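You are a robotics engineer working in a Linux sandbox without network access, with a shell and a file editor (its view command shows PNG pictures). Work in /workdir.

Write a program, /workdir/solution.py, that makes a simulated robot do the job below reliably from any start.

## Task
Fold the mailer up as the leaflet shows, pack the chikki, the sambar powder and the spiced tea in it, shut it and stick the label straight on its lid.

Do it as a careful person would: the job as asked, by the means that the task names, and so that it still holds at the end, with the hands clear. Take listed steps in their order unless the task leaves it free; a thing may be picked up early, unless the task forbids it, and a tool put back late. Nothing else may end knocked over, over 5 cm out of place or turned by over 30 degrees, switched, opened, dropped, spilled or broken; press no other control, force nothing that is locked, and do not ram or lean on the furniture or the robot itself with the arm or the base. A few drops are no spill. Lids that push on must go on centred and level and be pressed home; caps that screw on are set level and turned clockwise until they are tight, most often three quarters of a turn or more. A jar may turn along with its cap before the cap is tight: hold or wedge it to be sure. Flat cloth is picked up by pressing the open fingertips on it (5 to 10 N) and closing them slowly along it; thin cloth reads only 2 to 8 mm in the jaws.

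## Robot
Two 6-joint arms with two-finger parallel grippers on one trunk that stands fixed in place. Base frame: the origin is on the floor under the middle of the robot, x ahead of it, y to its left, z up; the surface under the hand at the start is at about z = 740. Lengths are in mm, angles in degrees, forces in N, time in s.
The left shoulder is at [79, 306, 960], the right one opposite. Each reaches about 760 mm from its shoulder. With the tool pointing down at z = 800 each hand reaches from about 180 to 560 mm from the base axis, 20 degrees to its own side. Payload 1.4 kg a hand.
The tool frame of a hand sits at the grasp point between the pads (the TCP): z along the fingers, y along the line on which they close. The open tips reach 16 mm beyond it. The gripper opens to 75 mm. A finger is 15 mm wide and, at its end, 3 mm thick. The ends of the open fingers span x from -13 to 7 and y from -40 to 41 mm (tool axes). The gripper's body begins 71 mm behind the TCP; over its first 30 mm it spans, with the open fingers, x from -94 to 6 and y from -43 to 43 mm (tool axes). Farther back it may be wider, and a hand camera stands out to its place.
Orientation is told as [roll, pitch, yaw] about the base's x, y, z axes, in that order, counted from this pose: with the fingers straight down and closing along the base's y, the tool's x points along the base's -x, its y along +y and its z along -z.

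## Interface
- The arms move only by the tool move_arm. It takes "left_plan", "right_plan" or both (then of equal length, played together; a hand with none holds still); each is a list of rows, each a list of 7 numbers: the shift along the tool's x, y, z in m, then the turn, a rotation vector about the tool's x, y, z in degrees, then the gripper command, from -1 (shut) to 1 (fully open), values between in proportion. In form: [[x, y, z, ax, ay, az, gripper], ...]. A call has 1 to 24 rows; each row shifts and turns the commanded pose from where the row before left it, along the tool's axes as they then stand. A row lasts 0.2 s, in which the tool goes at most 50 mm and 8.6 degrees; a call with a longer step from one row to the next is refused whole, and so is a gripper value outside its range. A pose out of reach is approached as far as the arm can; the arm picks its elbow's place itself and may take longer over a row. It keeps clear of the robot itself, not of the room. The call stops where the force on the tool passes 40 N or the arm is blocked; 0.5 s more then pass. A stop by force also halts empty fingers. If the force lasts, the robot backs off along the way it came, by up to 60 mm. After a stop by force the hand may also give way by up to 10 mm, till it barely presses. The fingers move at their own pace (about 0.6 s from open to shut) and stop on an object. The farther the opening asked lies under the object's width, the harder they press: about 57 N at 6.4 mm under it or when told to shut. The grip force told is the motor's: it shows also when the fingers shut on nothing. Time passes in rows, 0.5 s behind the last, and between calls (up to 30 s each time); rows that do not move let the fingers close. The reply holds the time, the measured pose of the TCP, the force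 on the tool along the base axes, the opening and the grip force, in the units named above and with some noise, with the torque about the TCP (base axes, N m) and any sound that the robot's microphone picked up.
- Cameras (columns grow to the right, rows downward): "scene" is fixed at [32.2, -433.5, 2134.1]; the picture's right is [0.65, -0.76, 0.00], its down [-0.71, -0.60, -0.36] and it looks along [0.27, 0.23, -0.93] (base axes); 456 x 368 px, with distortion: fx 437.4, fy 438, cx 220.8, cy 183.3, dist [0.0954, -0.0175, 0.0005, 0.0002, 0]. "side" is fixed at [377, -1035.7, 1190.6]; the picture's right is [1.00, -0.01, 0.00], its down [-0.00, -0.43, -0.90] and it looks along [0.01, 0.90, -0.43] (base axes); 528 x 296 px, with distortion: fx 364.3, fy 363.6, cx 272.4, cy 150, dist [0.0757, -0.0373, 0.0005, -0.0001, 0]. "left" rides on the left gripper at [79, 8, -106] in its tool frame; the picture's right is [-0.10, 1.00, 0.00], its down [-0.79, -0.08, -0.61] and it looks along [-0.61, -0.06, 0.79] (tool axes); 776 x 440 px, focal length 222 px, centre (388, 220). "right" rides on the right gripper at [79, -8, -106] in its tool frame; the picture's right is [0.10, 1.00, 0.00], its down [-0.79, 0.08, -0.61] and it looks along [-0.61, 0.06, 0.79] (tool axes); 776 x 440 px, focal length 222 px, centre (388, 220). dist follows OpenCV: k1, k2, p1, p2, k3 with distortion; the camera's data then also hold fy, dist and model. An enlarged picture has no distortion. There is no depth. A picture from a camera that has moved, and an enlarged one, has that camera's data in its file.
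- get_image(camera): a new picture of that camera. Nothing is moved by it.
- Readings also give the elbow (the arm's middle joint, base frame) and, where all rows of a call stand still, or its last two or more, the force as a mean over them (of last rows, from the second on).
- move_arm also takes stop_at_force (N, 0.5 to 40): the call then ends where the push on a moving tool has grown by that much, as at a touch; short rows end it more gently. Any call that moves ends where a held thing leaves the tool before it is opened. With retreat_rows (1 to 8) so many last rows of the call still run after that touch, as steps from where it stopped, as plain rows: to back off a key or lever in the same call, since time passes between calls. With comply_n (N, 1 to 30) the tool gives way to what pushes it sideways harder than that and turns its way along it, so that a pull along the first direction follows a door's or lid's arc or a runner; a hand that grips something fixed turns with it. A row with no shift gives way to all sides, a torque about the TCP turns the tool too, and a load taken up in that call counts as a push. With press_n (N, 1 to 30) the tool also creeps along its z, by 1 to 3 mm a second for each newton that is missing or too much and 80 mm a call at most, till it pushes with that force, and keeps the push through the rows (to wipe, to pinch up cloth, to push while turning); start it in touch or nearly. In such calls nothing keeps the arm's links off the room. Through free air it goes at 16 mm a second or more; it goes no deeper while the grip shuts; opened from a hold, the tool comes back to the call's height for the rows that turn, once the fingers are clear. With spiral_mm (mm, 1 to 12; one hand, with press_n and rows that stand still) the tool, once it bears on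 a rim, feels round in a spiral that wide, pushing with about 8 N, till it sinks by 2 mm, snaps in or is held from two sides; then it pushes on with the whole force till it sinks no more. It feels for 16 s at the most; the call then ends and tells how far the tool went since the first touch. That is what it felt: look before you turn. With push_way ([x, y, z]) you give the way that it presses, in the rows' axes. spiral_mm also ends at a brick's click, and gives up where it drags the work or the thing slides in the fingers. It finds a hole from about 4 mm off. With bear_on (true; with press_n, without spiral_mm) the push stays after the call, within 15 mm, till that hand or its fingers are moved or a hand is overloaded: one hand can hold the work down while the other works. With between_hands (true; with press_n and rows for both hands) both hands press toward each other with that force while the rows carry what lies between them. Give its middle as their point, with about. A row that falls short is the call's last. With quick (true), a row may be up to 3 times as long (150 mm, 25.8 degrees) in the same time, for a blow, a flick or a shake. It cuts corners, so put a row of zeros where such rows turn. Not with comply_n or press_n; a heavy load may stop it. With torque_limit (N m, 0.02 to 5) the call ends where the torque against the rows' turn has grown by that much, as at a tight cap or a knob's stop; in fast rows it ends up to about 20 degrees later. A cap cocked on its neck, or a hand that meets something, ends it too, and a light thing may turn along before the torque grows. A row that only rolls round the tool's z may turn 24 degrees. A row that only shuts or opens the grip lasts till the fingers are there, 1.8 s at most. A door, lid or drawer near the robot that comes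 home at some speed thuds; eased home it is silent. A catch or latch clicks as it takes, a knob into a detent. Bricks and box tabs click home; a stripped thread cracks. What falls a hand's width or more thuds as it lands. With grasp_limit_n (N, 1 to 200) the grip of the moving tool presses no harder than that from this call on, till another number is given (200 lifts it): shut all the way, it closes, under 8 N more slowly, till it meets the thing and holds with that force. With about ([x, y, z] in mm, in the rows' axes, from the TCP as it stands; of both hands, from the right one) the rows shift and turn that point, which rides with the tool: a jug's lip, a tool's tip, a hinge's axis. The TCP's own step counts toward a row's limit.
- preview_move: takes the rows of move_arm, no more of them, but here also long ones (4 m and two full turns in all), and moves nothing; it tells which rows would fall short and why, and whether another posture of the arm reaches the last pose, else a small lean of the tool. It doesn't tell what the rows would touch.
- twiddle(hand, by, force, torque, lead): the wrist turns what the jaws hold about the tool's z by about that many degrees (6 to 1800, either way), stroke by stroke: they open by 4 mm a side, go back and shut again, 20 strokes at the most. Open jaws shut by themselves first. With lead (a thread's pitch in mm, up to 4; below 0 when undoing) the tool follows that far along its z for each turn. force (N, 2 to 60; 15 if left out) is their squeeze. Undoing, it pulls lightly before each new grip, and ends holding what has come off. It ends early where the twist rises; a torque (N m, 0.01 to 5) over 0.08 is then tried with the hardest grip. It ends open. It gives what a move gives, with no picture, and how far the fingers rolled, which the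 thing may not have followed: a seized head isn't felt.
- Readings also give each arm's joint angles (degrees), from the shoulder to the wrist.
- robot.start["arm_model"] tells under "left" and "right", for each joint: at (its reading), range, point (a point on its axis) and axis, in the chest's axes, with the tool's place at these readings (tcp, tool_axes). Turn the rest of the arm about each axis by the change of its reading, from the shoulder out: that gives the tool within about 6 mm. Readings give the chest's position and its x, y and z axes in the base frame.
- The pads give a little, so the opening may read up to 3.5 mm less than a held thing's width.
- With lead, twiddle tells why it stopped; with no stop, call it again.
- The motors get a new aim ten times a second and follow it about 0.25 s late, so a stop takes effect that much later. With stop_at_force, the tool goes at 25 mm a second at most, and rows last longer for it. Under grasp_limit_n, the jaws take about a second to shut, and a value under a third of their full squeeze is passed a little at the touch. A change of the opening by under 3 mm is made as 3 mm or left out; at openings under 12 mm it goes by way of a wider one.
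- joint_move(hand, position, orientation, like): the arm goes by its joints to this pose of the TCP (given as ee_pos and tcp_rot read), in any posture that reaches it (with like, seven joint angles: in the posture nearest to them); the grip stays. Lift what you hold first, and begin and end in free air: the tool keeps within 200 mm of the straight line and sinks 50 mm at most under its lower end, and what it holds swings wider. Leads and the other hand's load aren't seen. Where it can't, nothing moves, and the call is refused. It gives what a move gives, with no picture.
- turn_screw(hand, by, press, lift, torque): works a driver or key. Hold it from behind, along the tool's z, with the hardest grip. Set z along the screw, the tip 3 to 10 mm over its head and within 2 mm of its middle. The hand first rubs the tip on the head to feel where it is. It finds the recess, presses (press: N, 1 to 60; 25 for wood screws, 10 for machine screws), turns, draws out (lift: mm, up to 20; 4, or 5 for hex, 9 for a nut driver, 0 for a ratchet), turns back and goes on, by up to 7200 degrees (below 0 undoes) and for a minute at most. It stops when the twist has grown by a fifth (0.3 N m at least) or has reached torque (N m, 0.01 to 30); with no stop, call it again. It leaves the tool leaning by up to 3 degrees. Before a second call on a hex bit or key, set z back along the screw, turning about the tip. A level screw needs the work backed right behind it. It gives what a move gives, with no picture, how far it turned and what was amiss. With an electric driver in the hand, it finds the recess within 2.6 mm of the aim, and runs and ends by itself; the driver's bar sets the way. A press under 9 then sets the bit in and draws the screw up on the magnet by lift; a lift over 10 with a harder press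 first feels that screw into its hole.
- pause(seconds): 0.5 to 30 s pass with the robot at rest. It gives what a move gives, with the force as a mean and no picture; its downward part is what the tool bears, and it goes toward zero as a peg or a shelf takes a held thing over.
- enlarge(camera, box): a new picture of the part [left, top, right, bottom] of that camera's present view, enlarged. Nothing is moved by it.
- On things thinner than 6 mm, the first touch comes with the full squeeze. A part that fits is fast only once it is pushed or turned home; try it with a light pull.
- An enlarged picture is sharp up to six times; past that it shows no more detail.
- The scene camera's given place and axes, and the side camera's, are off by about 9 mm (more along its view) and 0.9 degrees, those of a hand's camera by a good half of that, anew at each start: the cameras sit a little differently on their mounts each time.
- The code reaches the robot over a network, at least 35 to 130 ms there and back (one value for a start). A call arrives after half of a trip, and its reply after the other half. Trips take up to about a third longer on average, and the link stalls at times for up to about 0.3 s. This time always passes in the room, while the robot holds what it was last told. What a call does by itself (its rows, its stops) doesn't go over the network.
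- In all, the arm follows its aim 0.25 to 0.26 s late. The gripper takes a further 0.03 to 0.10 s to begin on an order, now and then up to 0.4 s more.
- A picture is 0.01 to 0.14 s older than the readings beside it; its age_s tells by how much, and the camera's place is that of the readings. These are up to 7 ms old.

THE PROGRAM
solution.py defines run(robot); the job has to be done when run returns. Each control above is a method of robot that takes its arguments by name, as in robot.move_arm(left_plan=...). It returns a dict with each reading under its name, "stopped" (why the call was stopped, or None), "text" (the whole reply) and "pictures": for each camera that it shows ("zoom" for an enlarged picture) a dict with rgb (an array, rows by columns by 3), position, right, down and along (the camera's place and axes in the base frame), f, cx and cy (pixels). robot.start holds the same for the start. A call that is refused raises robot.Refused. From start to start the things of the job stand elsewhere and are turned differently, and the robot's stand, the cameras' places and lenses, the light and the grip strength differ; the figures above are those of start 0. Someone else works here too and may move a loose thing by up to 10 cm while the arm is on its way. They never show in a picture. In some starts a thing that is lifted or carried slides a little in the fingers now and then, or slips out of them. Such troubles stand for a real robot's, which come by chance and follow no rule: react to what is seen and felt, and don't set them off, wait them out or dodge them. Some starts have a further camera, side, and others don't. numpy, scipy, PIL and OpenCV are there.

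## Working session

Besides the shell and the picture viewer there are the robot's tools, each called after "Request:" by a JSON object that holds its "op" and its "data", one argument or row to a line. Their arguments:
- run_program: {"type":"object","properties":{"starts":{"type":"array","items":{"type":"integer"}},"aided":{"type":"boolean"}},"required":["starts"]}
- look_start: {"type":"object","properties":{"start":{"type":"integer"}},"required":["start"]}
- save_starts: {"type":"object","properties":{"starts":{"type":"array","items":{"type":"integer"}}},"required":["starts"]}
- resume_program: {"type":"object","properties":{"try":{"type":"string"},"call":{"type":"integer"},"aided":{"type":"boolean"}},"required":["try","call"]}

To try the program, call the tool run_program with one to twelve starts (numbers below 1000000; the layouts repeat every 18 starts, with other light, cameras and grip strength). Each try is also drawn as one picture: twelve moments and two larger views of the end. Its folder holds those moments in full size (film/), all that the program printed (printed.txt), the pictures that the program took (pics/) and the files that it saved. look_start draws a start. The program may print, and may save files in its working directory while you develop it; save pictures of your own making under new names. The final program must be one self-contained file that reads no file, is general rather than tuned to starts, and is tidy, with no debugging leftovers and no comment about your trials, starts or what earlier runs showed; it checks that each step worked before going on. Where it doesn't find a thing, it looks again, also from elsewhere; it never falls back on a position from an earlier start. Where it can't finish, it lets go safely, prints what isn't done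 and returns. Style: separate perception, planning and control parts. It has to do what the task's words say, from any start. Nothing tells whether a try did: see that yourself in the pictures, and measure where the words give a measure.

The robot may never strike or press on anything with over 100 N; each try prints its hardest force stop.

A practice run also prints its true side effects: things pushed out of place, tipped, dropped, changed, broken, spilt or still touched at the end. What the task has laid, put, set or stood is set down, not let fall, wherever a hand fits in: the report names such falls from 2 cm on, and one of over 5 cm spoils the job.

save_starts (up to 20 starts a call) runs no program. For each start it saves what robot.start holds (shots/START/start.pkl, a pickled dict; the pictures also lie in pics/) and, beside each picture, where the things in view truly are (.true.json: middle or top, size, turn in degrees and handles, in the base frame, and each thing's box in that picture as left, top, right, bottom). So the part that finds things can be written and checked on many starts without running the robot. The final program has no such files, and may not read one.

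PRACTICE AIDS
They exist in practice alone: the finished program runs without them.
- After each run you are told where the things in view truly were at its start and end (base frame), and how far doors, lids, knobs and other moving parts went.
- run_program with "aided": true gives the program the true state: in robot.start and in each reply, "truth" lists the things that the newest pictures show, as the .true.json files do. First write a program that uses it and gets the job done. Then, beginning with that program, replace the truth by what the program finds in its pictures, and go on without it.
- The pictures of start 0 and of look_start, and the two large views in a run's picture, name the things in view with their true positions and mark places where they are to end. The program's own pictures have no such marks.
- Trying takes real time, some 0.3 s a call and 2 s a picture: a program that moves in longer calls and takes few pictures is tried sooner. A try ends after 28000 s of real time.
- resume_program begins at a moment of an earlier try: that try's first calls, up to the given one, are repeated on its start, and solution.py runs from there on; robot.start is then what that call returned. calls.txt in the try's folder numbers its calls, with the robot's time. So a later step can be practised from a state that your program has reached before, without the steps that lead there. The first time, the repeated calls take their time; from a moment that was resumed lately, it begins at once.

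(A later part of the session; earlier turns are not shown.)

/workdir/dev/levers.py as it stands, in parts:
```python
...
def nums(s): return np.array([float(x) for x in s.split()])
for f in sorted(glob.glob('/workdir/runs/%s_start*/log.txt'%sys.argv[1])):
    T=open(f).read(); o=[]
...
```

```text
truly, at the start (base frame, mm): mailer middle [360.0, 124.0, 741.0], turned -100.0 degrees; chikki middle [529.0, -251.0, 749.0], turned -88.0 degrees; mailer inside top [364.0, 123.0, 743.0], turned -100.0 degrees; sambar powder middle [586.0, 450.0, 751.0], turned 4.0 degrees; spiced tea middle [407.0, -238.0, 751.0], turned 9.0 degrees; label middle [595.0, -59.0, 815.0], turned -125.0 degrees; mailer left outer wall middle [381.0, 252.0, 741.0], turned to 0.0 degrees (shut 90.0, open 0.0); mailer left wall top middle [387.0, 286.0, 741.0], turned to -0.0 degrees (shut 90.0, open 0.0); mailer left front ear middle [292.0, 258.0, 741.0], turned to 0.0 degrees (shut 90.0, open 0.0); mailer left inner wall middle [393.0, 320.0, 741.0], turned to 0.0 degrees (shut 90.0, open 0.0); mailer left back ear middle [468.0, 228.0, 741.0], turned to 0.0 degrees (shut 90.0, open 0.0); mailer front wall middle [271.0, 138.0, 741.0], turned to 0.0 degrees (shut 90.0, open 0.0); mailer back wall middle [449.0, 109.0, 741.0], turned to -0.0 degrees (shut 90.0, open 0.0); mailer left lid wing middle [556.0, 203.0, 741.0], turned to 0.0 degrees (shut 90.0, open 0.0); mailer lid middle [537.0, 94.0, 741.0], turned to -0.0 degrees (shut 90.0, open 0.0); mailer right outer wall middle [338.0, -5.0, 742.0], turned to 0.0 degrees (shut 90.0, open 0.0)
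truly, at the end (base frame, mm): mailer middle [340.0, -12.0, 741.0], turned -108.0 degrees; chikki middle [529.0, -251.0, 749.0], turned -88.0 degrees; mailer inside top [344.0, -13.0, 743.0], turned -108.0 degrees; sambar powder middle [367.0, 433.0, 751.0], turned 24.0 degrees; spiced tea middle [342.0, -421.0, 751.0], turned -25.0 degrees; label middle [595.0, -59.0, 815.0], turned -125.0 degrees; mailer right wall top middle [298.0, -143.0, 795.0], turned to 20.8 degrees (shut 90.0, open 0.0); mailer right lid wing middle [438.0, -159.0, 833.0], turned to 0.0 degrees (shut 90.0, open 0.0); mailer right inner wall middle [306.0, -119.0, 816.0], turned to 71.3 degrees (shut 90.0, open 0.0); mailer right back ear middle [363.0, -128.0, 780.0], turned to 70.3 degrees (shut 90.0, open 0.0); mailer right outer wall middle [305.0, -124.0, 767.0], turned to 53.0 degrees (shut 90.0, open 0.0); mailer right front ear middle [278.0, -90.0, 774.0], turned to 93.9 degrees (shut 90.0, open 0.0); mailer lid middle [471.0, -54.0, 832.0], turned to -10.4 degrees (shut 90.0, open 0.0); mailer back wall middle [414.0, -36.0, 767.0], turned to 54.0 degrees (shut 90.0, open 0.0); mailer tuck flap middle [530.0, -73.0, 891.0], turned to -0.9 degrees (shut 90.0, open 0.0); mailer front wall middle [281.0, 7.0, 773.0], turned to 84.6 degrees (shut 90.0, open 0.0)
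truly, parts that move: mailer left outer wall turns from 90 (shut) to 0 (open) degrees: 0 at the start, -0.1 to 1.6 on the way, 0 at the end; mailer left wall top turns from 90 (shut) to 0 (open) degrees: -0 at the start, -1.2 to 0.9 on the way, 0.5 at the end; mailer left front ear turns from 90 (shut) to 0 (open) degrees: 0 at the start, -32.2 to 144.5 on the way, 82.7 at the end; mailer left inner wall turns from 90 (shut) to 0 (open) degrees: 0 at the start, 0 to 39.2 on the way, 16.6 at the end; mailer left back ear turns from 90 (shut) to 0 (open) degrees: 0 at the start, 0 to 121.1 on the way, 70.1 at the end; mailer front wall turns from 90 (shut) to 0 (open) degrees: 0 at the start, 0 to 148 on the way, 84.6 at the end; mailer back wall turns from 90 (shut) to 0 (open) degrees: -0 at the start, -0.1 to 112.1 on the way, 54 at the end; mailer left lid wing turns from 90 (shut) to 0 (open) degrees: 0 at the start, 0 to 36 on the way, 16.8 at the end

start 10: the program ran to its end; ended at 566 s after 301 calls; force stops 0; side effects: none; picture: runs/087_start10/film.png
truly, at the start (base frame, mm): mailer middle [391.0, -20.0, 741.0], turned -73.0 degrees; chikki middle [373.0, -516.0, 749.0], turned -139.0 degrees; mailer inside top [395.0, -19.0, 743.0], turned -73.0 degrees; sambar powder middle [370.0, 331.0, 751.0], turned 179.0 degrees; spiced tea middle [294.0, -304.0, 751.0], turned -154.0 degrees; label middle [545.0, -311.0, 815.0], turned -74.0 degrees; mailer right front ear middle [341.0, -162.0, 741.0], turned to -0.0 degrees (shut 90.0, open 0.0); mailer right wall top middle [439.0, -178.0, 741.0], turned to 0.0 degrees (shut 90.0, open 0.0); mailer right inner wall middle [449.0, -210.0, 741.0], turned to 0.0 degrees (shut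 90.0, open 0.0); mailer right outer wall middle [429.0, -144.0, 741.0], turned to -0.0 degrees (shut 90.0, open 0.0); mailer left inner wall middle [333.0, 170.0, 741.0], turned to 0.0 degrees (shut 90.0, open 0.0); mailer front wall middle [304.0, -46.0, 741.0], turned to 0.0 degrees (shut 90.0, open 0.0); mailer left wall top middle [343.0, 138.0, 741.0], turned to 0.0 degrees (shut 90.0, open 0.0); mailer right back ear middle [511.0, -110.0, 741.0], turned to 0.0 degrees (shut 90.0, open 0.0); label feeder middle [581.0, -300.0, 777.0], turned -74.0 degrees; mailer left outer wall middle [353.0, 104.0, 741.0], turned to -0.0 degrees (shut 90.0, open 0.0)
truly, at the end (base frame, mm): mailer middle [371.0, 12.0, 741.0], turned -92.0 degrees; chikki middle [373.0, -516.0, 749.0], turned -139.0 degrees; mailer inside top [375.0, 12.0, 743.0], turned -92.0 degrees; sambar powder middle [374.0, 430.0, 751.0], turned -158.0 degrees; spiced tea middle [294.0, -304.0, 751.0], turned -154.0 degrees; label middle [545.0, -311.0, 815.0], turned -74.0 degrees; mailer right wall top middle [367.0, -126.0, 794.0], turned to 33.1 degrees (shut 90.0, open 0.0); mailer left inner wall middle [376.0, 210.0, 752.0], turned to 16.6 degrees (shut 90.0, open 0.0); mailer right inner wall middle [368.0, -98.0, 810.0], turned to 72.2 degrees (shut 90.0, open 0.0); mailer left wall top middle [375.0, 177.0, 742.0], turned to 0.5 degrees (shut 90.0, open 0.0); mailer right outer wall middle [368.0, -106.0, 766.0], turned to 51.0 degrees (shut 90.0, open 0.0); mailer right lid wing middle [487.0, -102.0, 844.0], turned to 0.1 degrees (shut 90.0, open 0.0); mailer right back ear middle [413.0, -92.0, 778.0], turned to 72.1 degrees (shut 90.0, open 0.0); mailer left front ear middle [337.0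, 111.0, 775.0], turned to 83.9 degrees (shut 90.0, open 0.0); mailer right front ear middle [331.0, -85.0, 775.0], turned to 83.9 degrees (shut 90.0, open 0.0); mailer left outer wall middle [374.0, 142.0, 742.0], turned to 0.7 degrees (shut 90.0, open 0.0)
truly, parts that move: mailer right front ear turns from 90 (shut) to 0 (open) degrees: -0 at the start, -10.9 to 143.8 on the way, 83.9 at the end; mailer right wall top turns from 90 (shut) to 0 (open) degrees: 0 at the start, -2.5 to 59.4 on the way, 33.1 at the end; mailer right inner wall turns from 90 (shut) to 0 (open) degrees: 0 at the start, 0 to 123.7 on the way, 72.2 at the end; mailer right outer wall turns from 90 (shut) to 0 (open) degrees: -0 at the start, -0.2 to 90.5 on the way, 51 at the end; mailer left inner wall turns from 90 (shut) to 0 (open) degrees: 0 at the start, 0 to 38.7 on the way, 16.6 at the end; mailer front wall turns from 90 (shut) to 0 (open) degrees: 0 at the start, 0 to 140.1 on the way, 82.8 at the end; mailer left wall top turns from 90 (shut) to 0 (open) degrees: 0 at the start, -1 to 1 on the way, 0.5 at the end; mailer right back ear turns from 90 (shut) to 0 (open) degrees: 0 at the start, -1.3 to 122.2 on the way, 72.1 at the end

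start 12: the program ran to its end; ended at 769 s after 410 calls; force stops 0; side effects: none; picture: runs/087_start12/film.png
truly, at the start (base frame, mm): mailer middle [461.0, 86.0, 741.0], turned 27.0 degrees; chikki middle [450.0, -237.0, 749.0], turned -107.0 degrees; mailer inside top [459.0, 89.0, 743.0], turned 27.0 degrees; sambar powder middle [554.0, 445.0, 751.0], turned 28.0 degrees; spiced tea middle [365.0, -136.0, 751.0], turned 0.0 degrees; label middle [530.0, -211.0, 815.0], turned -99.0 degrees; mailer left lid wing middle [280.0, 195.0, 741.0], turned to 0.0 degrees (shut 90.0, open 0.0); mailer lid middle [378.0, 245.0, 741.0], turned to -0.0 degrees (shut 90.0, open 0.0); mailer back wall middle [419.0, 166.0, 741.0], turned to -0.0 degrees (shut 90.0, open 0.0); mailer left back ear middle [312.0, 109.0, 741.0], turned to 0.0 degrees (shut 90.0, open 0.0); mailer tuck flap middle [339.0, 321.0, 741.0], turned to -0.0 degrees (shut 90.0, open 0.0); mailer left outer wall middle [346.0, 26.0, 741.0], turned to -0.0 degrees (shut 90.0, open 0.0); mailer right lid wing middle [476.0, 297.0, 741.0], turned to 0.0 degrees (shut 90.0, open 0.0); mailer left wall top middle [315.0, 10.0, 741.0], turned to 0.0 degrees (shut 90.0, open 0.0); mailer right back ear middle [527.0, 221.0, 741.0], turned to 0.0 degrees (shut 90.0, open 0.0); mailer left inner wall middle [284.0, -6.0, 741.0], turned to 0.0 degrees (shut 90.0, open 0.0)
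truly, at the end (base frame, mm): mailer middle [341.0, 6.0, 741.0], turned -91.0 degrees; chikki middle [450.0, -237.0, 749.0], turned -107.0 degrees; mailer inside top [345.0, 6.0, 743.0], turned -91.0 degrees; sambar powder middle [353.0, 458.0, 751.0], turned 28.0 degrees; spiced tea middle [371.0, -422.0, 751.0], turned -21.0 degrees; label middle [530.0, -211.0, 815.0], turned -99.0 degrees; mailer right wall top middle [339.0, -131.0, 794.0], turned to 43.9 degrees (shut 90.0, open 0.0); mailer left inner wall middle [345.0, 204.0, 751.0], turned to 14.9 degrees (shut 90.0, open 0.0); mailer right inner wall middle [339.0, -102.0, 807.0], turned to 66.5 degrees (shut 90.0, open 0.0); mailer left wall top middle [344.0, 171.0, 742.0], turned to 0.4 degrees (shut 90.0, open 0.0); mailer right outer wall middle [339.0, -112.0, 766.0], turned to 50.7 degrees (shut 90.0, open 0.0); mailer left front ear middle [306.0, 105.0, 775.0], turned to 84.1 degrees (shut 90.0, open 0.0); mailer right back ear middle [385.0, -97.0, 778.0], turned to 71.6 degrees (shut 90.0, open 0.0); mailer left outer wall middle [344.0, 136.0, 742.0], turned to 0.6 degrees (shut 90.0, open 0.0); mailer right front ear middle [303.0, -91.0, 775.0], turned to 84.0 degrees (shut 90.0, open 0.0); mailer left back ear middle [389.0, 109.0, 778.0], turned to 70.6 degrees (shut 90.0, open 0.0)
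truly, parts that move: mailer left lid wing turns from 90 (shut) to 0 (open) degrees: 0 at the start, 0 to 38.1 on the way, 12.5 at the end; mailer lid turns from 90 (shut) to 0 (open) degrees: -0 at the start, -45.1 to 2.4 on the way, -24.6 at the end; mailer back wall turns from 90 (shut) to 0 (open) degrees: -0 at the start, -0.1 to 129.7 on the way, 70.2 at the end; mailer left back ear turns from 90 (shut) to 0 (open) degrees: 0 at the start, -0.2 to 122.1 on the way, 70.6 at the end; mailer tuck flap turns from 90 (shut) to 0 (open) degrees: -0 at the start, -0 to 0.1 on the way, 0 at the end; mailer left outer wall turns from 90 (shut) to 0 (open) degrees: -0 at the start, -0.2 to 1.4 on the way, 0.6 at the end; mailer right lid wing turns from 90 (shut) to 0 (open) degrees: 0 at the start, 0 to 0.1 on the way, 0.1 at the end; mailer left wall top turns from 90 (shut) to 0 (open) degrees: 0 at the start, -2.8 to 0.8 on the way, 0.4 at the end

start 13: the program ran to its end; ended at 641 s after 339 calls; force stops 0; side effects: none; picture: runs/087_start13/film.png
truly, at the start (base frame, mm): mailer middle [480.0, 123.0, 741.0], turned -80.0 degrees; chikki middle [467.0, -385.0, 749.0], turned -79.0 degrees; mailer inside top [484.0, 123.0, 743.0], turned -80.0 degrees; sambar powder middle [532.0, 389.0, 751.0], turned 172.0 degrees; spiced tea middle [414.0, -177.0, 751.0], turned 25.0 degrees; label middle [672.0, -214.0, 815.0], turned -94.0 degrees; mailer right front ear middle [413.0, -12.0, 741.0], turned to -0.0 degrees (shut 90.0, open 0.0); mailer left inner wall middle [446.0, 319.0, 741.0], turned to 0.0 degrees (shut 90.0, open 0.0); mailer right inner wall middle [514.0, -74.0, 741.0], turned to 0.0 degrees (shut 90.0, open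 0.0); mailer right wall top middle [508.0, -40.0, 741.0], turned to 0.0 degrees (shut 90.0, open 0.0); mailer left wall top middle [452.0, 285.0, 741.0], turned to 0.0 degrees (shut 90.0, open 0.0); mailer right outer wall middle [502.0, -5.0, 741.0], turned to -0.0 degrees (shut 90.0, open 0.0); mailer front wall middle [391.0, 107.0, 741.0], turned to 0.0 degrees (shut 90.0, open 0.0); mailer left front ear middle [372.0, 227.0, 741.0], turned to -0.0 degrees (shut 90.0, open 0.0); mailer left outer wall middle [458.0, 251.0, 741.0], turned to -0.0 degrees (shut 90.0, open 0.0); mailer left back ear middle [547.0, 257.0, 741.0], turned to 0.0 degrees (shut 90.0, open 0.0)
truly, at the end (base frame, mm): mailer middle [410.0, 27.0, 741.0], turned -87.0 degrees; chikki middle [467.0, -385.0, 749.0], turned -79.0 degrees; mailer inside top [414.0, 28.0, 743.0], turned -87.0 degrees; sambar powder middle [379.0, 489.0, 751.0], turned -151.0 degrees; spiced tea middle [374.0, -440.0, 751.0], turned -24.0 degrees; label middle [672.0, -214.0, 815.0], turned -94.0 degrees; mailer right wall top middle [416.0, -111.0, 794.0], turned to 31.6 degrees (shut 90.0, open 0.0); mailer left inner wall middle [401.0, 225.0, 751.0], turned to 15.2 degrees (shut 90.0, open 0.0); mailer right inner wall middle [415.0, -83.0, 810.0], turned to 72.4 degrees (shut 90.0, open 0.0); mailer left wall top middle [402.0, 192.0, 742.0], turned to 0.6 degrees (shut 90.0, open 0.0); mailer right outer wall middle [415.0, -91.0, 766.0], turned to 50.9 degrees (shut 90.0, open 0.0); mailer right front ear middle [379.0, -71.0, 773.0], turned to 84.7 degrees (shut 90.0, open 0.0); mailer left front ear middle [370.0, 123.0, 773.0], turned to 84.0 degrees (shut 90.0, open 0.0); mailer left outer wall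 middle [404.0, 157.0, 742.0], turned to 0.6 degrees (shut 90.0, open 0.0); mailer left back ear middle [449.0, 133.0, 777.0], turned to 70.6 degrees (shut 90.0, open 0.0); mailer right back ear middle [457.0, -73.0, 778.0], turned to 74.1 degrees (shut 90.0, open 0.0)
truly, parts that move: mailer right front ear turns from 90 (shut) to 0 (open) degrees: -0 at the start, -20.2 to 145.2 on the way, 84.7 at the end; mailer left inner wall turns from 90 (shut) to 0 (open) degrees: 0 at the start, 0 to 40.2 on the way, 15.2 at the end; mailer right inner wall turns from 90 (shut) to 0 (open) degrees: 0 at the start, 0 to 120.1 on the way, 72.4 at the end; mailer right wall top turns from 90 (shut) to 0 (open) degrees: 0 at the start, -2.3 to 92.3 on the way, 31.6 at the end; mailer left wall top turns from 90 (shut) to 0 (open) degrees: 0 at the start, -1.6 to 0.8 on the way, 0.6 at the end; mailer right outer wall turns from 90 (shut) to 0 (open) degrees: -0 at the start, -0.1 to 90.4 on the way, 50.9 at the end; mailer front wall turns from 90 (shut) to 0 (open) degrees: 0 at the start, 0 to 143.7 on the way, 85.8 at the end; mailer left front ear turns from 90 (shut) to 0 (open) degrees: -0 at the start, -20.2 to 144.5 on the way, 84 at the end

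start 14: the program ran to its end; ended at 838 s after 453 calls; force stops 0; side effects: none; picture: runs/087_start14/film.png
truly, at the start (base frame, mm): mailer middle [255.0, 18.0, 741.0], turned -88.0 degrees; chikki middle [308.0, -394.0, 749.0], turned 10.0 degrees; mailer inside top [259.0, 18.0, 743.0], turned -88.0 degrees; sambar powder middle [368.0, 337.0, 751.0], turned 66.0 degrees; spiced tea middle [561.0, -397.0, 751.0], turned -14.0 degrees; label middle [422.0, -241.0, 815.0], turned -110.0 degrees; mailer back wall middle [345.0, 22.0, 741.0], turned to -0.0 degrees (shut 90.0, open 0.0); mailer front wall middle [165.0, 15.0, 741.0], turned to 0.0 degrees (shut 90.0, open 0.0); mailer left outer wall middle [250.0, 148.0, 741.0], turned to -0.0 degrees (shut 90.0, open 0.0); mailer left back ear middle [339.0, 143.0, 741.0], turned to 0.0 degrees (shut 90.0, open 0.0); mailer right inner wall middle [263.0, -181.0, 741.0], turned to 0.0 degrees (shut 90.0, open 0.0); mailer right outer wall middle [260.0, -112.0, 741.0], turned to -0.0 degrees (shut 90.0, open 0.0); mailer right back ear middle [349.0, -99.0, 741.0], turned to 0.0 degrees (shut 90.0, open 0.0); mailer left front ear middle [161.0, 136.0, 741.0], turned to -0.0 degrees (shut 90.0, open 0.0); mailer left wall top middle [248.0, 183.0, 741.0], turned to 0.0 degrees (shut 90.0, open 0.0); label feeder middle [458.0, -254.0, 777.0], turned -110.0 degrees
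truly, at the end (base frame, mm): mailer middle [388.0, 111.0, 741.0], turned -75.0 degrees; chikki middle [308.0, -394.0, 749.0], turned 10.0 degrees; mailer inside top [392.0, 112.0, 743.0], turned -75.0 degrees; sambar powder middle [342.0, 517.0, 751.0], turned 38.0 degrees; spiced tea middle [561.0, -397.0, 751.0], turned -14.0 degrees; label middle [422.0, -241.0, 815.0], turned -110.0 degrees; mailer left lid wing middle [473.0, 248.0, 846.0], turned to 13.5 degrees (shut 90.0, open 0.0); label feeder middle [458.0, -254.0, 777.0], turned -110.0 degrees; mailer left inner wall middle [336.0, 302.0, 751.0], turned to 15.2 degrees (shut 90.0, open 0.0); mailer left back ear middle [406.0, 225.0, 778.0], turned to 66.9 degrees (shut 90.0, open 0.0); mailer left wall top middle [344.0, 270.0, 742.0], turned to 0.4 degrees (shut 90.0, open 0.0); mailer left outer wall middle [354.0, 236.0, 742.0], turned to 0.6 degrees (shut 90.0, open 0.0); mailer left front ear middle [327.0, 195.0, 774.0], turned to 84.0 degrees (shut 90.0, open 0.0); mailer right wall top middle [424.0, -23.0, 794.0], turned to 40.6 degrees (shut 90.0, open 0.0); mailer right inner wall middle [416.0, 6.0, 807.0], turned to 69.7 degrees (shut 90.0, open 0.0); mailer right outer wall middle [419.0, -4.0, 766.0], turned to 50.5 degrees (shut 90.0, open 0.0)
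truly, parts that move: mailer back wall turns from 90 (shut) to 0 (open) degrees: -0 at the start, -0.1 to 126.5 on the way, 91 at the end; mailer front wall turns from 90 (shut) to 0 (open) degrees: 0 at the start, 0 to 142.2 on the way, 84.3 at the end; mailer left outer wall turns from 90 (shut) to 0 (open) degrees: -0 at the start, -0.2 to 1.7 on the way, 0.6 at the end; mailer left back ear turns from 90 (shut) to 0 (open) degrees: 0 at the start, 0 to 121.8 on the way, 66.9 at the end; mailer right inner wall turns from 90 (shut) to 0 (open) degrees: 0 at the start, 0 to 124 on the way, 69.7 at the end; mailer right outer wall turns from 90 (shut) to 0 (open) degrees: -0 at the start, -0.1 to 91.1 on the way, 50.5 at the end; mailer right back ear turns from 90 (shut) to 0 (open) degrees: 0 at the start, 0 to 121 on the way, 70.4 at the end; mailer left front ear turns from 90 (shut) to 0 (open) degrees: -0 at the start, -16 to 144.2 on the way, 84 at the end

start 16: the program ran to its end; ended at 437 s after 212 calls; force stops 0; side effects: parcel left front ear is still touched; picture: runs/087_start16/film.png
truly, at the start (base frame, mm): mailer middle [331.0, 86.0, 741.0], turned -53.0 degrees; chikki middle [584.0, -456.0, 749.0], turned 71.0 degrees; mailer inside top [335.0, 88.0, 743.0], turned -53.0 degrees; sambar powder middle [335.0, 400.0, 751.0], turned 62.0 degrees; spiced tea middle [352.0, -316.0, 751.0], turned -145.0 degrees; label middle [495.0, -246.0, 815.0], turned -94.0 degrees; mailer front wall middle [260.0, 32.0, 741.0], turned to 0.0 degrees (shut 90.0, open 0.0); label feeder middle [533.0, -248.0, 777.0], turned -94.0 degrees; mailer left front ear middle [187.0, 129.0, 741.0], turned to -0.0 degrees (shut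 90.0, open 0.0); mailer left outer wall middle [253.0, 190.0, 741.0], turned to -0.0 degrees (shut 90.0, open 0.0); mailer left wall top middle [232.0, 217.0, 741.0], turned to 0.0 degrees (shut 90.0, open 0.0); mailer back wall middle [404.0, 141.0, 741.0], turned to -0.0 degrees (shut 90.0, open 0.0); mailer left back ear middle [330.0, 236.0, 741.0], turned to 0.0 degrees (shut 90.0, open 0.0); mailer right front ear middle [333.0, -64.0, 741.0], turned to -0.0 degrees (shut 90.0, open 0.0); mailer left inner wall middle [211.0, 245.0, 741.0], turned to 0.0 degrees (shut 90.0, open 0.0); mailer right inner wall middle [452.0, -73.0, 741.0], turned to 0.0 degrees (shut 90.0, open 0.0)
truly, at the end (base frame, mm): mailer middle [254.0, 16.0, 742.0], turned -69.0 degrees; chikki middle [584.0, -456.0, 749.0], turned 71.0 degrees; mailer inside top [258.0, 17.0, 743.0], turned -69.0 degrees; sambar powder middle [335.0, 400.0, 751.0], turned 62.0 degrees; spiced tea middle [394.0, -398.0, 751.0], turned 163.0 degrees; label middle [495.0, -246.0, 815.0], turned -94.0 degrees; mailer left lid wing middle [349.0, 164.0, 830.0], turned to 37.5 degrees (shut 90.0, open 0.0); mailer right inner wall middle [324.0, -170.0, 750.0], turned to 14.9 degrees (shut 90.0, open 0.0); mailer left back ear middle [289.0, 158.0, 760.0], turned to 1.1 degrees (shut 90.0, open 0.0); mailer right wall top middle [312.0, -139.0, 742.0], turned to -0.8 degrees (shut 90.0, open 0.0); mailer right front ear middle [236.0, -120.0, 772.0], turned to -11.8 degrees (shut 90.0, open 0.0); mailer tuck flap middle [451.0, 90.0, 880.0], turned to 0.4 degrees (shut 90.0, open 0.0); mailer right outer wall middle [300.0, -106.0, 742.0], turned to 0.2 degrees (shut 90.0, open 0.0); mailer lid middle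 [395.0, 69.0, 820.0], turned to 8.2 degrees (shut 90.0, open 0.0); mailer right back ear middle [375.0, -68.0, 760.0], turned to 0.4 degrees (shut 90.0, open 0.0); mailer left inner wall middle [184.0, 201.0, 749.0], turned to 13.7 degrees (shut 90.0, open 0.0)
truly, parts that move: mailer front wall turns from 90 (shut) to 0 (open) degrees: 0 at the start, 0 to 142.4 on the way, 88.5 at the end; mailer left front ear turns from 90 (shut) to 0 (open) degrees: -0 at the start, -16.6 to 27.9 on the way, 17.2 at the end; mailer left outer wall turns from 90 (shut) to 0 (open) degrees: -0 at the start, -1.2 to 2.2 on the way, 0 at the end; mailer left wall top turns from 90 (shut) to 0 (open) degrees: 0 at the start, -2.5 to 1 on the way, 0.3 at the end; mailer back wall turns from 90 (shut) to 0 (open) degrees: -0 at the start, -0.1 to 135.4 on the way, 37 at the end; mailer left back ear turns from 90 (shut) to 0 (open) degrees: 0 at the start, -2.1 to 10.4 on the way, 1.1 at the end; mailer right front ear turns from 90 (shut) to 0 (open) degrees: -0 at the start, -24.6 to 0.1 on the way, -11.8 at the end; mailer left inner wall turns from 90 (shut) to 0 (open) degrees: 0 at the start, 0 to 38.9 on the way, 13.7 at the end
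```

```bash
cd /workdir && grep '!!!\|END\|CRASH' runs/087_start*/log.txt | cut -c1-210 | sed 's/runs\/087_//; s/\/log.txt//'
```

```text
start0:!!! #327 Failed: rolling a side wall. Not done: fold the side walls; pack the cartons; shut the lid; stick the label straight on the lid.
start0:END #330 t609 cpu65 E(392 -22 -86) T(401 -20 -87 t0) front=85/84 back=92/72 lid=-24/-24 fe+=85/84 be+=75/73 o+=51/51 t+=42/33 i+=65/72 fe-=83/84 be-=74/71 w-=7/9 i-=16/15 label T(577 -31
start10:!!! #298 Failed: rolling a side wall. Not done: fold the side walls; pack the cartons; shut the lid; stick the label straight on the lid.
start10:END #301 t566 cpu66 E(372 8 -92) T(371 12 -92 t0) front=83/83 back=92/71 lid=-24/-24 flap=-9/-8 fe+=85/84 be+=74/72 o+=51/51 t+=41/33 i+=66/72 fe-=83/84 be-=69/70 w-=8/10 i-=20/17 label
start12:!!! #230 moving the chikki aside: no hand reaches it
start12:!!! #236 moving the chikki aside: no hand reaches it
start12:!!! #240 moving the chikki aside: no hand reaches it
start12:!!! #244 moving the chikki aside: no hand reaches it
start12:!!! #407 Failed: rolling a side wall. Not done: fold the side walls; pack the cartons; shut the lid; stick the label straight on the lid.
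start12:END #410 t769 cpu90 E(348 8 -90) T(341 6 -91 t0) front=84/82 back=91/70 lid=-25/-25 fe+=83/84 be+=76/72 w+=-3/0 o+=50/51 t+=45/44 i+=67/66 fe-=83/84 be-=70/71 w-=10/12 i-=17/15 label T(
start13:!!! #336 Failed: rolling a side wall. Not done: fold the side walls; pack the cartons; shut the lid; stick the label straight on the lid.
start13:END #339 t641 cpu59 E(414 16 -89) T(410 27 -87 t0) front=88/86 back=92/74 lid=-29/-29 fe+=85/85 be+=72/74 w+=7/10 o+=50/51 t+=42/32 i+=63/72 fe-=82/84 be-=73/71 i-=18/15 label T(672 -21
start14:!!! #145 bringing the mailer within reach: there is no way to shove it
start14:!!! #154 folding the front wall: stopped in row 9 (right hand): the arm was blocked (arm near the robot's body); the commanded pose is now the measured one
start14:!!! #165 folding the front wall: the arm doesn't get to its aim
start14:!!! #450 Failed: rolling a side wall. Not done: fold the side walls; pack the cartons; shut the lid; stick the label straight on the lid.
start14:END #453 t838 cpu115 E(379 107 -74) T(388 111 -75 t0) front=85/84 back=92/91 lid=-22/-21 fe+=83/85 be+=69/70 o+=50/50 t+=47/41 i+=69/70 fe-=85/84 be-=69/67 w-=10/14 i-=18/15 label T(422
start16:!!! #167 folding an ear: the fingers shut on nothing
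start16:!!! #178 bringing the mailer within reach: there is no room for the hand
start16:!!! #182 bringing the mailer within reach: there is no room for the hand
start16:!!! #186 bringing the mailer within reach: there is no room for the hand
start16:!!! #190 bringing the mailer within reach: there is no room for the hand
start16:!!! #205 folding an ear: the fingers shut on nothing
start16:!!! #212 bringing the mailer within reach: there is no room for the hand
start16:END #212 t434 cpu79 E(241 22 -68) T(254 16 -69 t0) base=12/0 front=95/88 back=48/37 lid=8/8 fe+=-25/-12 i+=11/15 fe-=12/17 w-=42/38 o-=-5/0 i-=17/14 label T(495 -246 815 y-94 t0) sambar
start2:!!! #330 Failed: rolling a side wall. Not done: fold the side walls; pack the cartons; shut the lid; stick the label straight on the lid.
start2:END #333 t636 cpu74 E(343 68 -92) T(357 60 -94 t0) front=88/85 back=92/72 lid=-30/-30 fe+=89/86 be+=74/73 o+=51/51 t+=43/36 i+=68/72 fe-=82/84 be-=72/70 w-=9/10 i-=18/15 label T(540 -245
start4:!!! #342 Failed: rolling a side wall. Not done: fold the side walls; pack the cartons; shut the lid; stick the label straight on the lid.
start4:END #345 t655 cpu73 E(346 77 -91) T(352 81 -90 t0) front=86/83 back=92/64 lid=-27/-26 flap=-8/-8 fe+=85/84 be+=73/71 o+=51/51 t+=44/38 i+=67/71 fe-=82/84 be-=70/70 w-=11/12 i-=19/17 labe
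start5:!!! #351 Failed: rolling a side wall. Not done: fold the side walls; pack the cartons; shut the lid; stick the label straight on the lid.
start5:END #354 t701 cpu74 E(335 35 -91) T(331 27 -93 t0) front=86/84 back=92/73 lid=-27/-26 flap=-4/-6 fe+=85/84 be+=73/74 o+=50/51 t+=44/36 i+=66/72 fe-=82/84 be-=73/71 w-=8/10 i-=18/15 label
start6:!!! #356 Failed: rolling a side wall. Not done: fold the side walls; pack the cartons; shut the lid; stick the label straight on the lid.
start6:END #359 t693 cpu73 E(353 142 -58) T(354 135 -59 t0) front=87/85 back=91/71 lid=-29/-27 flap=-6/-5 fe+=84/85 be+=72/72 w+=9/9 o+=50/50 t+=44/36 i+=65/72 fe-=83/84 be-=69/67 i-=21/17 labe
start7:!!! #41 moving the spiced tea aside: the fingers shut on nothing
start7:!!! #388 Failed: rolling a side wall. Not done: fold the side walls; pack the cartons; shut the lid; stick the label straight on the lid.
start7:END #391 t714 cpu72 E(349 37 -91) T(342 41 -90 t0) front=84/82 back=92/60 lid=-30/-28 fe+=85/84 be+=72/72 o+=51/51 t+=44/37 i+=66/69 fe-=81/84 be-=69/70 w-=12/13 i-=20/16 label T(569 -17
start9:!!! #328 rolling a side wall: stopped in row 2 (right hand): the force on the tool passed its limit at 44 N (the readings are from after the stop); the commanded pose is now the measured
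start9:!!! #334 Failed: rolling a side wall. Not done: fold the side walls; pack the cartons; shut the lid; stick the label straight on the lid.
start9:END #336 t652 cpu73 E(339 -13 -108) T(340 -12 -108 t0) front=83/85 back=56/54 lid=-14/-10 fe+=90/94 be+=72/70 o+=51/53 t+=40/21 i+=53/71 fe-=82/83 be-=70/70 w-=15/17 i-=16/17 label T(595
```

```bash
cd /workdir && cat dev/op.sh; dev/op.sh 087 10 roll_side 1 | cut -c1-220; sed -n '/^class Roll/,/^class /p' parts/44*
```

```text
#!/bin/bash
# op.sh run start opname k : log lines of the k-th such op
awk -v op=$3 -v k=${4:-1} '/^==/{ if (on && $0 ~ /^== /) exit; if ($5==op){c++; if(c==k) on=1} } on{print}' runs/$1_start$2/log.txt | grep -v "TEXT stopped" | sed 's/the commanded pose is now.*//; s/(the readings are.*//; s/  */ /g; s/\[ /[/g; s/ \]/]/g' | cut -c1-${W:-190}
== #234 t461 cpu60 roll_side R
 choose Roll R 1.30 20 
 #235 go L [-34.5 -15. 40.2] e [2.4 1.2 -1.8] trim [1.3 0.3 0.3] F [1.6 2. 0.1] g0.0 
 choose EarGrip L 0.85 (35,-1) 
 #237 look L True q0.72/342 d [-1.5 1.2 -0.6] E(377 6 -89) T(376 11 -88 t0) 
 #238 go L [-113.5 43.1 82.6] e [-0.6 2.6 1.4] trim [0.5 -2.1 -1.1] F [0.1 0.9 0.4] g22.0 
 #239 go L [-108.1 43.8 53.1] e [0.7 -0.9 -1.] trim [0.1 -1.6 -0.6] F [-2.2 -5.6 1.] g22.0 lid=-24
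 #240 go L [-108.1 43.8 53.1] e [-0.2 0.1 -1.] trim [0.1 -1.6 -0.6] F [-1.2 -0.2 0.2] g1.8 
 #240 grip 1.8
 #241 go L [-108.1 18.2 36.6] e [-2.5 -2.6 -2.4] trim [0.1 -1.6 -0.6] F [0.7 0.6 12.7] g1.8 back=91
 #243 look R True q0.68/311 d [0.7 -6.2 -0.9] E(377 7 -88) T(377 8 -87 t1) 
 #244 go R [189.4 -8. 75.8] e [-2.9 0. 0.5] trim [2.3 -0. -0.4] F [0.8 -1. -0.2] g60.2 o+=36
 #245 go R [105.5 -8. 111.2] e [-0. -2.1 -0.1] trim [2.3 1. -0.4] F [0.7 0.1 -0.9] g60.2 fe+=87 t+=3 i+=20 o+=80 be+=89
 #246 go R [75.7 -8. 103.6] e [2.5 0.4 -2.6] trim [1.1 0.8 0.9] F [2.1 -1.8 -2.4] g60.2 fe+=90 t+=9 i+=31 o+=90
 #247 go R [55.1 -8. 87.3] e [4.2 -1.3 -2.2] trim [-1. 1.5 2.] F [3.7 -3.4 3.2] g60.2 t+=35 i+=39
 #248 go R [50.8 -8. 70.9] e [-2.4 -0.7 1.9] trim [0.2 1.8 1.1] F [3. -2. 3.] g60.2 t+=51
 #249 go R [52.3 -8. 54.2] e [0.9 -0.1 2.8] trim [0.2 1.8 -0.3] F [2.6 -2.3 4.3] g49.0 t+=57 i+=52
 #250 go R [58.1 -8. 39.1] e [2.1 0.4 -4.1] trim [0.2 1.8 1.7] F [-0.3 -0.7 2.6] g42.0 i+=80
 #251 go R [68.4 -8. 27.3] e [1.2 -0.7 -3.5] trim [0.2 1.8 3.4] F [0.2 -0.7 2.3] g32.2 i+=96
 #252 go R [78. -8. 21.5] e [4.6 -2.7 -5.6] trim [0.2 1.8 6.2] F [-0.3 -0.9 3.6] g19.6 i+=112
 #253 go R [89.8 -8. 18.6] e [3.3 -2.9 -4.] trim [0.2 1.8 8.2] F [1. -1. 2.] g9.8 t+=59 i+=120
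 #254 go R [94.8 -8. 18.6] e [3.2 -2.5 -3.4] trim [0.2 1.8 8.2] F [-1.3 0.6 0.1] g8.4 
 #256 go R [94.7 -35.4 98.8] e [-0.8 2.2 7.5] trim [0.2 1.8 8.2] F [-0.2 2.4 -0.7] g30.4 fe+=84 t+=33 i+=70 o+=51
 #257 look R True q0.69/292 d [-0.3 2.9 -0.2] E(376 7 -88) T(375 9 -89 t1) be+=72/90 o+=50/51 t+=41/33 i+=65/70
 -> E(376 7 -88) T(375 9 -89 t1) front=84/82 back=92/91 lid=-24/-24 flap=-7/-8 fe+=86/84 be+=72/90 o+=50/51 t+=41/33 i+=65/70 fe-=84/84 be-=72/71 w-=9/10 i-=19/17
class Roll(Manoeuvre):
    """Rolls an inner wall over the ears and down into the box, between one finger within and one without."""

    working = 80
    # how far the two inner creases are bent together, the hand's lean, the outer wall's angle
    WAY = [(40, 35, 70), (55, 32, 80), (73, 27, 87), (93, 22, 87), (113, 14, 87), (132, 6, 88), (151, 0, 89),
           (165, 0, 90), (180, 0, 90)]

    def __init__(self, hand, angles):
        super().__init__(hand, angles)
        self.touched = strip(self.side) + ears(self.side)

    def variants(self):
        return range(-10, 25, 5)

    def cost(self):
        return abs(self.variant - 10) / 100

    def aim(self, rest, lean, outer, load=1.0, off=0):
        side, shape = self.side, strip_shape(self.side, outer, rest)
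        inner, rotation = placed(("inner", side), shape), rot(EY * side * lean) @ stance(-90, 0, self.variant)
        tip, finger, gap = apply(inner, (side * 214, -8, -off)), -np.sign(rotation[0, 1] * side), 60
        if rest > 83:
            top, across = apply(placed(("outer", side), shape), (side * 161.2, -8, 0)), -finger * rotation[:, 1]
            gap = max((top - tip) @ across, (side * 99.7 - tip[0]) / across[0]) + np.interp(rest, (83, 113), (10, 0))
            gap = np.clip(gap + off / 2, 0, 72)
        push = inner[:3, 2] * moment(rest / 2, 112) / 46 * (np.interp(rest, (93, 132), (1, 0)), 1, 1)
        push -= (side * np.interp(rest, (55, 93, 132), (0, 1.5, 0)), 0, np.interp(rest, (93, 151, 180), (0, 3, 6)))
        return Aim(tip, rotation, gap, (0, finger * (gap / 2 + np.interp(rest, (65, 123), (3.5, 0))), 16), push * load)

    def now(self):
        outer, top, inner = (self.angles[name] for name in strip(self.side))
        return min(top + inner, 145), outer

    def lean(self, rest, outer):
        """A wall that has sprung out after rolling is hooked, and needs more lean till it stands again."""
        return min(np.interp(rest, *np.array([(20, 38, 0)] + self.WAY).T[:2]) + (87 - outer) * step(rest, 50, 80), 50)

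    def ready(self, off):
        rest, outer = self.now()
        return self.aim(rest, self.lean(rest, outer), outer, 0, off)

    def way(self):
        rest, outer = self.now()
        upright = [(rest - 6, self.lean(rest, each), each, 0) for each in np.linspace(outer, 89, 5)[1:]]
        return upright * bool(rest > 60) + [each for each in self.WAY if each[0] > rest + 5]

    def stages(self):
        """The back wall is held upright meanwhile."""
        way = [(self.aim(*each), {**strip_shape(self.side, each[2], each[0]), "back": 91}) for each in self.way()]
        return [(self.ready(0), {})] + way


# ============================================================================
# Planning: the manoeuvres that close the lid
# ============================================================================

class LidFold(Manoeuvre):
```

```bash
cd /workdir && ls runs | sed 's/_start.*//' | uniq -c | tail -12; for r in 083 084 085 086 087; do for d in runs/${r}_start*; do s=${d##*start}; n=$(grep -c 'roll_side' $d/log.txt); [ "$n" -gt 0 ] && echo "$r $s rolls=$n $(awk '/^==/{on=($5=="roll_side")} on&&/->/{match($0,/front=[0-9\/]*/); f=substr($0,RSTART,RLENGTH); match($0,/o\+=[0-9\/]* t\+=[0-9\/]* i\+=[0-9\/]*/); printf "| %s %s ", f, substr($0,RSTART,RLENGTH)}' $d/log.txt)"; done; done 2>/dev/null | cut -c1-200
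```

```text
      1 076
      1 077
      1 078
      1 079
      1 080
     12 081
     12 082
     12 083
      1 084
      2 085
     12 086
     12 087
083 1 rolls=3 
083 12 rolls=3 
083 2 rolls=4 | front=87/84 o+=89/90 t+=90/79 i+=90/101 
083 4 rolls=3 | front=84/82 o+=50/51 t+=51/38 i+=53/65 
086 0 rolls=3 | front=85/83 o+=51/51 t+=41/38 i+=64/66 | front=84/82 o+=51/52 t+=40/29 i+=63/71 
086 1 rolls=3 
086 15 rolls=3 | front=87/84 o+=50/51 t+=42/35 i+=63/69 | front=86/84 o+=50/51 t+=42/31 i+=65/74 
086 16 rolls=3 
086 2 rolls=3 
086 3 rolls=3 
086 4 rolls=3 
086 7 rolls=3 | front=83/80 o+=50/51 t+=43/34 i+=64/72 
086 8 rolls=3 | front=86/84 o+=50/51 t+=41/32 i+=62/70 | front=85/84 o+=49/51 t+=38/26 i+=64/74 
086 9 rolls=3 | front=83/81 o+=50/51 t+=41/34 i+=64/70 
087 0 rolls=3 | front=84/83 o+=50/51 t+=42/33 i+=63/69 | front=84/83 o+=50/51 t+=42/33 i+=64/71 | front=85/84 o+=51/51 t+=42/33 i+=65/72 
087 10 rolls=3 | front=84/82 o+=50/51 t+=41/33 i+=65/70 | front=84/82 o+=50/52 t+=42/33 i+=66/72 | front=83/82 o+=51/51 t+=41/33 i+=66/72 
087 12 rolls=3 | front=84/82 o+=50/51 t+=47/44 i+=66/65 | front=85/82 o+=51/51 t+=44/44 i+=67/67 | front=84/82 o+=50/51 t+=45/44 i+=67/67 
087 13 rolls=3 | front=87/85 o+=51/51 t+=48/49 i+=69/64 | front=87/85 o+=51/51 t+=49/47 i+=67/69 | front=88/86 o+=50/51 t+=42/32 i+=63/72 
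087 14 rolls=3 | front=84/83 o+=50/51 t+=45/42 i+=66/64 | front=86/83 o+=50/51 t+=45/41 i+=67/71 | front=85/85 o+=50/51 t+=47/42 i+=69/72 
087 2 rolls=3 | front=86/84 o+=49/51 t+=42/36 i+=66/67 | front=87/84 o+=50/51 t+=44/36 i+=68/72 | front=88/84 o+=51/52 t+=43/36 i+=68/72 
087 4 rolls=3 | front=84/82 o+=50/51 t+=43/38 i+=65/65 | front=85/82 o+=50/51 t+=44/38 i+=66/70 | front=86/82 o+=51/52 t+=44/38 i+=67/71 
087 5 rolls=3 | front=85/83 o+=50/51 t+=43/36 i+=64/67 | front=85/83 o+=51/51 t+=43/37 i+=65/70 | front=86/83 o+=50/52 t+=44/37 i+=66/72 
087 6 rolls=3 | front=88/86 o+=50/51 t+=43/36 i+=62/67 | front=87/85 o+=50/51 t+=44/36 i+=64/71 | front=87/85 o+=50/51 t+=44/36 i+=65/72 
087 7 rolls=3 | front=83/81 o+=50/51 t+=43/38 i+=64/64 | front=84/81 o+=51/51 t+=44/38 i+=65/69 | front=84/81 o+=51/51 t+=44/38 i+=66/70 
087 9 rolls=3 | front=86/85 o+=51/51 t+=43/35 i+=63/68 | front=87/85 o+=51/52 t+=43/35 i+=65/72 
```

```bash
cd /workdir && grep -n "def roll_side\|def roll\b\|def side_roll\|def roll" -r dev/ops.py dev_v2/ops.py parts_v2 parts_v3 parts_v4 | head; cat parts/15_mailer.py; sed -n 1,140p parts/42_aims.py
```

```text
dev/ops.py:203:def roll_aim(s,alpha,lean,pitch,outer=90,d=42,gap=None,y0=-8,off=0):
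dev/ops.py:211:def roll_side(h,s):
dev/ops.py:423:def roll_wing(h,top=156):
dev/ops.py:443:def roll_flap(h,top=178,hold=10):
dev_v2/ops.py:203:def roll_aim(s,alpha,lean,pitch,outer=90,d=42,gap=None,y0=-8,off=0):
dev_v2/ops.py:211:def roll_side(h,s):
dev_v2/ops.py:423:def roll_wing(h,top=156):
dev_v2/ops.py:443:def roll_flap(h,top=178,hold=10):
parts_v3/62_walls.py:7:def rolled(angles, side):
parts_v3/62_walls.py:161:def roll_side(crew, hand):
# ============================================================================
# The mailer: x along its length, y toward the lid, z up from the table
# ============================================================================

CARD = 3.0
SIDES = (1, -1)


class Panel:
    """A panel of the flat blank: its parent, a point of its crease, the way out from there, and its outline."""

    def __init__(self, parent, crease, out, outline):
        self.parent, self.crease, self.out = parent, vec(*crease, CARD / 2), vec(*out, 0)
        self.axis, self.outline = cross(self.out, EZ), np.array(outline, float)

    def bend(self, angle):
        return turned(self.crease, self.axis * angle)


def mirrored(half, axis):
    """An outline from one half of it."""
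    flip = vec(-1, 1) if axis == 0 else vec(1, -1)
    return list(half) + [point * flip for point in np.array(half, float)[::-1]]


def make_panels():
    notch = [(11 * cosd(a), -121.3 + 11 * sind(a)) for a in (0, 36, 72)]
    corner = [(60.3 + 22 * cosd(a), 271.8 + 22 * sind(a)) for a in (0, 30, 60, 90)]
    ear = np.array([(94.8, 62), (146, 62), (150, 66), (150, 103.5), (125, 117.7), (94.8, 120)])
    wing = np.array([(87, 124), (103.5, 129.7), (114, 137), (125, 149.5), (135, 163), (140.8, 173.5), (140.8, 211.5),
                     (87, 230.5)])
    panels = {
        "base": Panel(None, (0, 59), (0, -1), mirrored([(98.2, -59), (98.2, 59)], 0)),
        "front": Panel("base", (0, -59), (0, -1), mirrored([(94.8, -59), (94.8, -121.3)] + notch, 0)),
        "back": Panel("base", (0, 59), (0, 1), mirrored([(94.8, 59), (94.8, 121.7)], 0)),
        "lid": Panel("back", (0, 121.7), (0, 1), mirrored([(87, 121.7), (87, 236.6)], 0)),
        "flap": Panel("lid", (0, 236.6), (0, 1), mirrored([(82.3, 236.6)] + corner, 0)),
    }
    for s in SIDES:
        def strip(parent, half):
            return Panel(parent, (s * half[0][0], 0), (s, 0), mirrored([(s * x, y) for x, y in half], 1))

        panels["front ear", s] = Panel("front", (s * 94.8, -91), (s, 0), ear * (s, -1))
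        panels["back ear", s] = Panel("back", (s * 94.8, 91), (s, 0), ear * (s, 1))
        panels["wing", s] = Panel("lid", (s * 87, 177), (s, 0), wing * (s, 1))
        panels["outer", s] = strip("base", [(98.2, 60.3), (161.2, 60.3)])
        panels["top", s] = strip(("outer", s), [(161.2, 56.4), (168.1, 56.4)])
        panels["inner", s] = strip(("top", s), [(168.1, 56.2), (229.5, 52.5), (229.5, 42), (232, 42), (232, 20),
                                                (229.5, 20)])
    return panels


PANELS = make_panels()
NAMES = list(PANELS)
SLOTS = [np.array([(89.3, 19), (94.5, 19), (94.5, 43), (89.3, 43)]) * (s, t) for s in SIDES for t in SIDES]


def placed(name, angles):
    """The pose that takes a panel from the flat blank to where these crease angles put it.

    The base has an angle, too: the weight of the lid can tip it up about its back crease.
    """
    panel = PANELS[name]
    bend = panel.bend(angles.get(name, 0.0))
    return bend if panel.parent is None else placed(panel.parent, angles) @ bend


def all_placed(angles):
    frames = {None: np.eye(4)}
    for name, panel in PANELS.items():
        frames[name] = frames[panel.parent] @ panel.bend(angles.get(name, 0.0))
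    return np.array([frames[name] for name in NAMES])


def hangs_on(name, other):
    return name is not None and (name == other or hangs_on(PANELS[name].parent, other))



# ============================================================================
# Planning: aims for a hand, and manoeuvres made of them
# ============================================================================

class Aim:
    """Where a point of the hand is to be, how the tool is turned, how far it is open and how it pushes there."""

    def __init__(self, place, rotation, gap=0.0, on=(0, 0, 16), push=(0, 0, 0)):
        self.on, self.gap, self.push = np.array(on, float), float(gap), np.array(push, float)
        self.place, self.rotation = np.array(place, float), rotation

    @property
    def tcp(self):
        return pose(self.place - self.rotation @ self.on, self.rotation)

    def but(self, **changes):
        return Aim(**{**vars(self), **changes})

    def moved(self, shift):
        return self.but(place=self.place + shift)

    def on_point(self, on):
        """The same pose of the tool, told by another of its points."""
        return self.but(on=on, place=apply(self.tcp, on))

    def backed(self, distance):
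        return self.moved(-self.rotation[:, 2] * distance)

    def pressing(self, force):
        return self.but(push=-EZ * force)

    def into(self, frame):
        """This aim, given in a frame, in the frame's parent."""
        turn = frame[:3, :3]
        return self.but(place=apply(frame, self.place), rotation=turn @ self.rotation, push=turn @ self.push)

    def toward(self, goal, part):
        start = apply(self.tcp, goal.on)
        return Aim(start + (goal.place - start) * part,
                   self.rotation @ rot(turn_of(self.rotation.T @ goal.rotation) * part),
                   self.gap + (goal.gap - self.gap) * part, goal.on, self.push + (goal.push - self.push) * part)


def stance(camera, lean=0, pitch=0):
    """The tool's rotation with its camera toward a heading, its body leaning to +x and its fingers pitched to +y."""
    return rot(EX * pitch) @ rot(EY * lean) @ rot(EZ * (camera - 180)) @ FINGERS_DOWN


def make_stances(tilts):
    """Rotations of the tool, spread evenly over these tilts from straight down."""
    return [rot(vec(cosd(way), sind(way), 0) * tilt) @ rot(EZ * roll) @ FINGERS_DOWN for tilt in tilts
            for way in np.linspace(0, 360, 1 + int(27 * sind(tilt)), endpoint=False) for roll in range(0, 360, 20)]


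STANCES = make_stances((0, 12, 24, 36, 48))


def touch(place, rotation, way=-EZ, gap=0.0):
    """The aim that puts the fingertips' foremost point along a way at a place."""
    local, balls = way @ rotation, hand_balls(gap)[:8]
    weights = np.exp(balls @ local / 1.5)
    middle = weights @ balls / weights.sum()
    return Aim(place, rotation, gap, middle + local * ((balls @ local).max() + 1.8 - middle @ local))


def pinch(name, spot, way, flip, angles, gap=0.0, out=0.0):
    """Fingers on both faces of a panel, at a spot of the flat blank and pointing along a heading there."""
    pointing = vec(cosd(way), sind(way), 0)
    aim = Aim(vec(*spot, CARD / 2) - pointing * out, tool_axes(pointing, EZ * flip), gap)
    return aim.into(placed(name, angles))


def moment(angle, length):
    """The moment, in N mm, with which a crease of this length resists being bent to an angle."""
    return np.sign(angle) * 2.2 * length * np.radians(min(abs(angle), 0.343 * abs(angle) + 7))


def spring_back(angle):
    """The angle at which a crease comes to rest after being held at this one."""
    return 0.635 * (angle - 10.6)


def between(angles, target, parts):
    """Shapes on the way from some crease angles to a target."""
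    return [{name: angles[name] + (angle - angles[name]) * part for name, angle in target.items()} for part in parts]


class Manoeuvre:
    """What one hand does, in the mailer's frame. It has variants, of which the one with most room is chosen."""

    touched, working = (), 30  # what the fingers may meet, and with how many mm of their ends
    leeway, changes = 60, [{}]  # of a hold: how far the hand draws back from it, and the shapes that it lasts through

    def __init__(self, hand, angles):
        """angles: the mailer's crease angles, which looks may keep up to date."""
        self.hand, self.side, self.angles = hand, -hand.sign, angles
        self.variant = self.table = None

    def variants(self):
        raise NotImplementedError

    def stages(self):
        """Telling moments of the present variant: each an aim, and the crease angles that have changed by then."""
        raise NotImplementedError

    def cost(self):
        """How much of its room the present variant is worth less than the best liked."""
        return 0.0

    def tabulate(self):
        variants, costs, groups = list(self.variants()), [], {}
        for index, self.variant in enumerate(variants):
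            costs.append(self.cost())
            for aim, changes in self.stages():
                groups.setdefault((4 * round(aim.gap / 4), *changes.items()), []).append((index, aim.tcp))
        groups = [(gap, {**self.angles, **dict(changes)}, *map(np.array, zip(*rows)))
                  for (gap, *changes), rows in groups.items()]
        return variants, np.array(costs), groups

    def choose(self, frame, blocks, other_arm=None):
        """Takes the best variant and tells its ease: 1 is ample, under 0.25 may brush, under 0 is out of reach."""
        self.table = variants, costs, groups = self.table or self.tabulate()
        eases, postures = np.full(len(variants), 1.3), []
        for _, _, indices, tcps in groups:
            q, margin = self.hand.errors.reading_for(frame @ tcps)
            np.minimum.at(eases, indices, (margin - 3) / 11)
            postures.append(q)
        for (gap, angles, indices, _), q in zip(groups, postures):
            hopeful = eases[indices] > min(-0.7, eases.max() - 0.01)
            if hopeful.any():
                room = Room(frame, angles, blocks, other_arm, self.touched)
                found = room.eases(arm_balls(self.hand.errors, q[hopeful], gap), self.working)
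                np.minimum.at(eases, indices[hopeful], np.min(list(found.values()), 0))
        best = (eases - costs * step(eases, 0, 0.5)).argmax()
        self.variant = variants[best]
        return eases[best]

    def sweep(self, frame):
```

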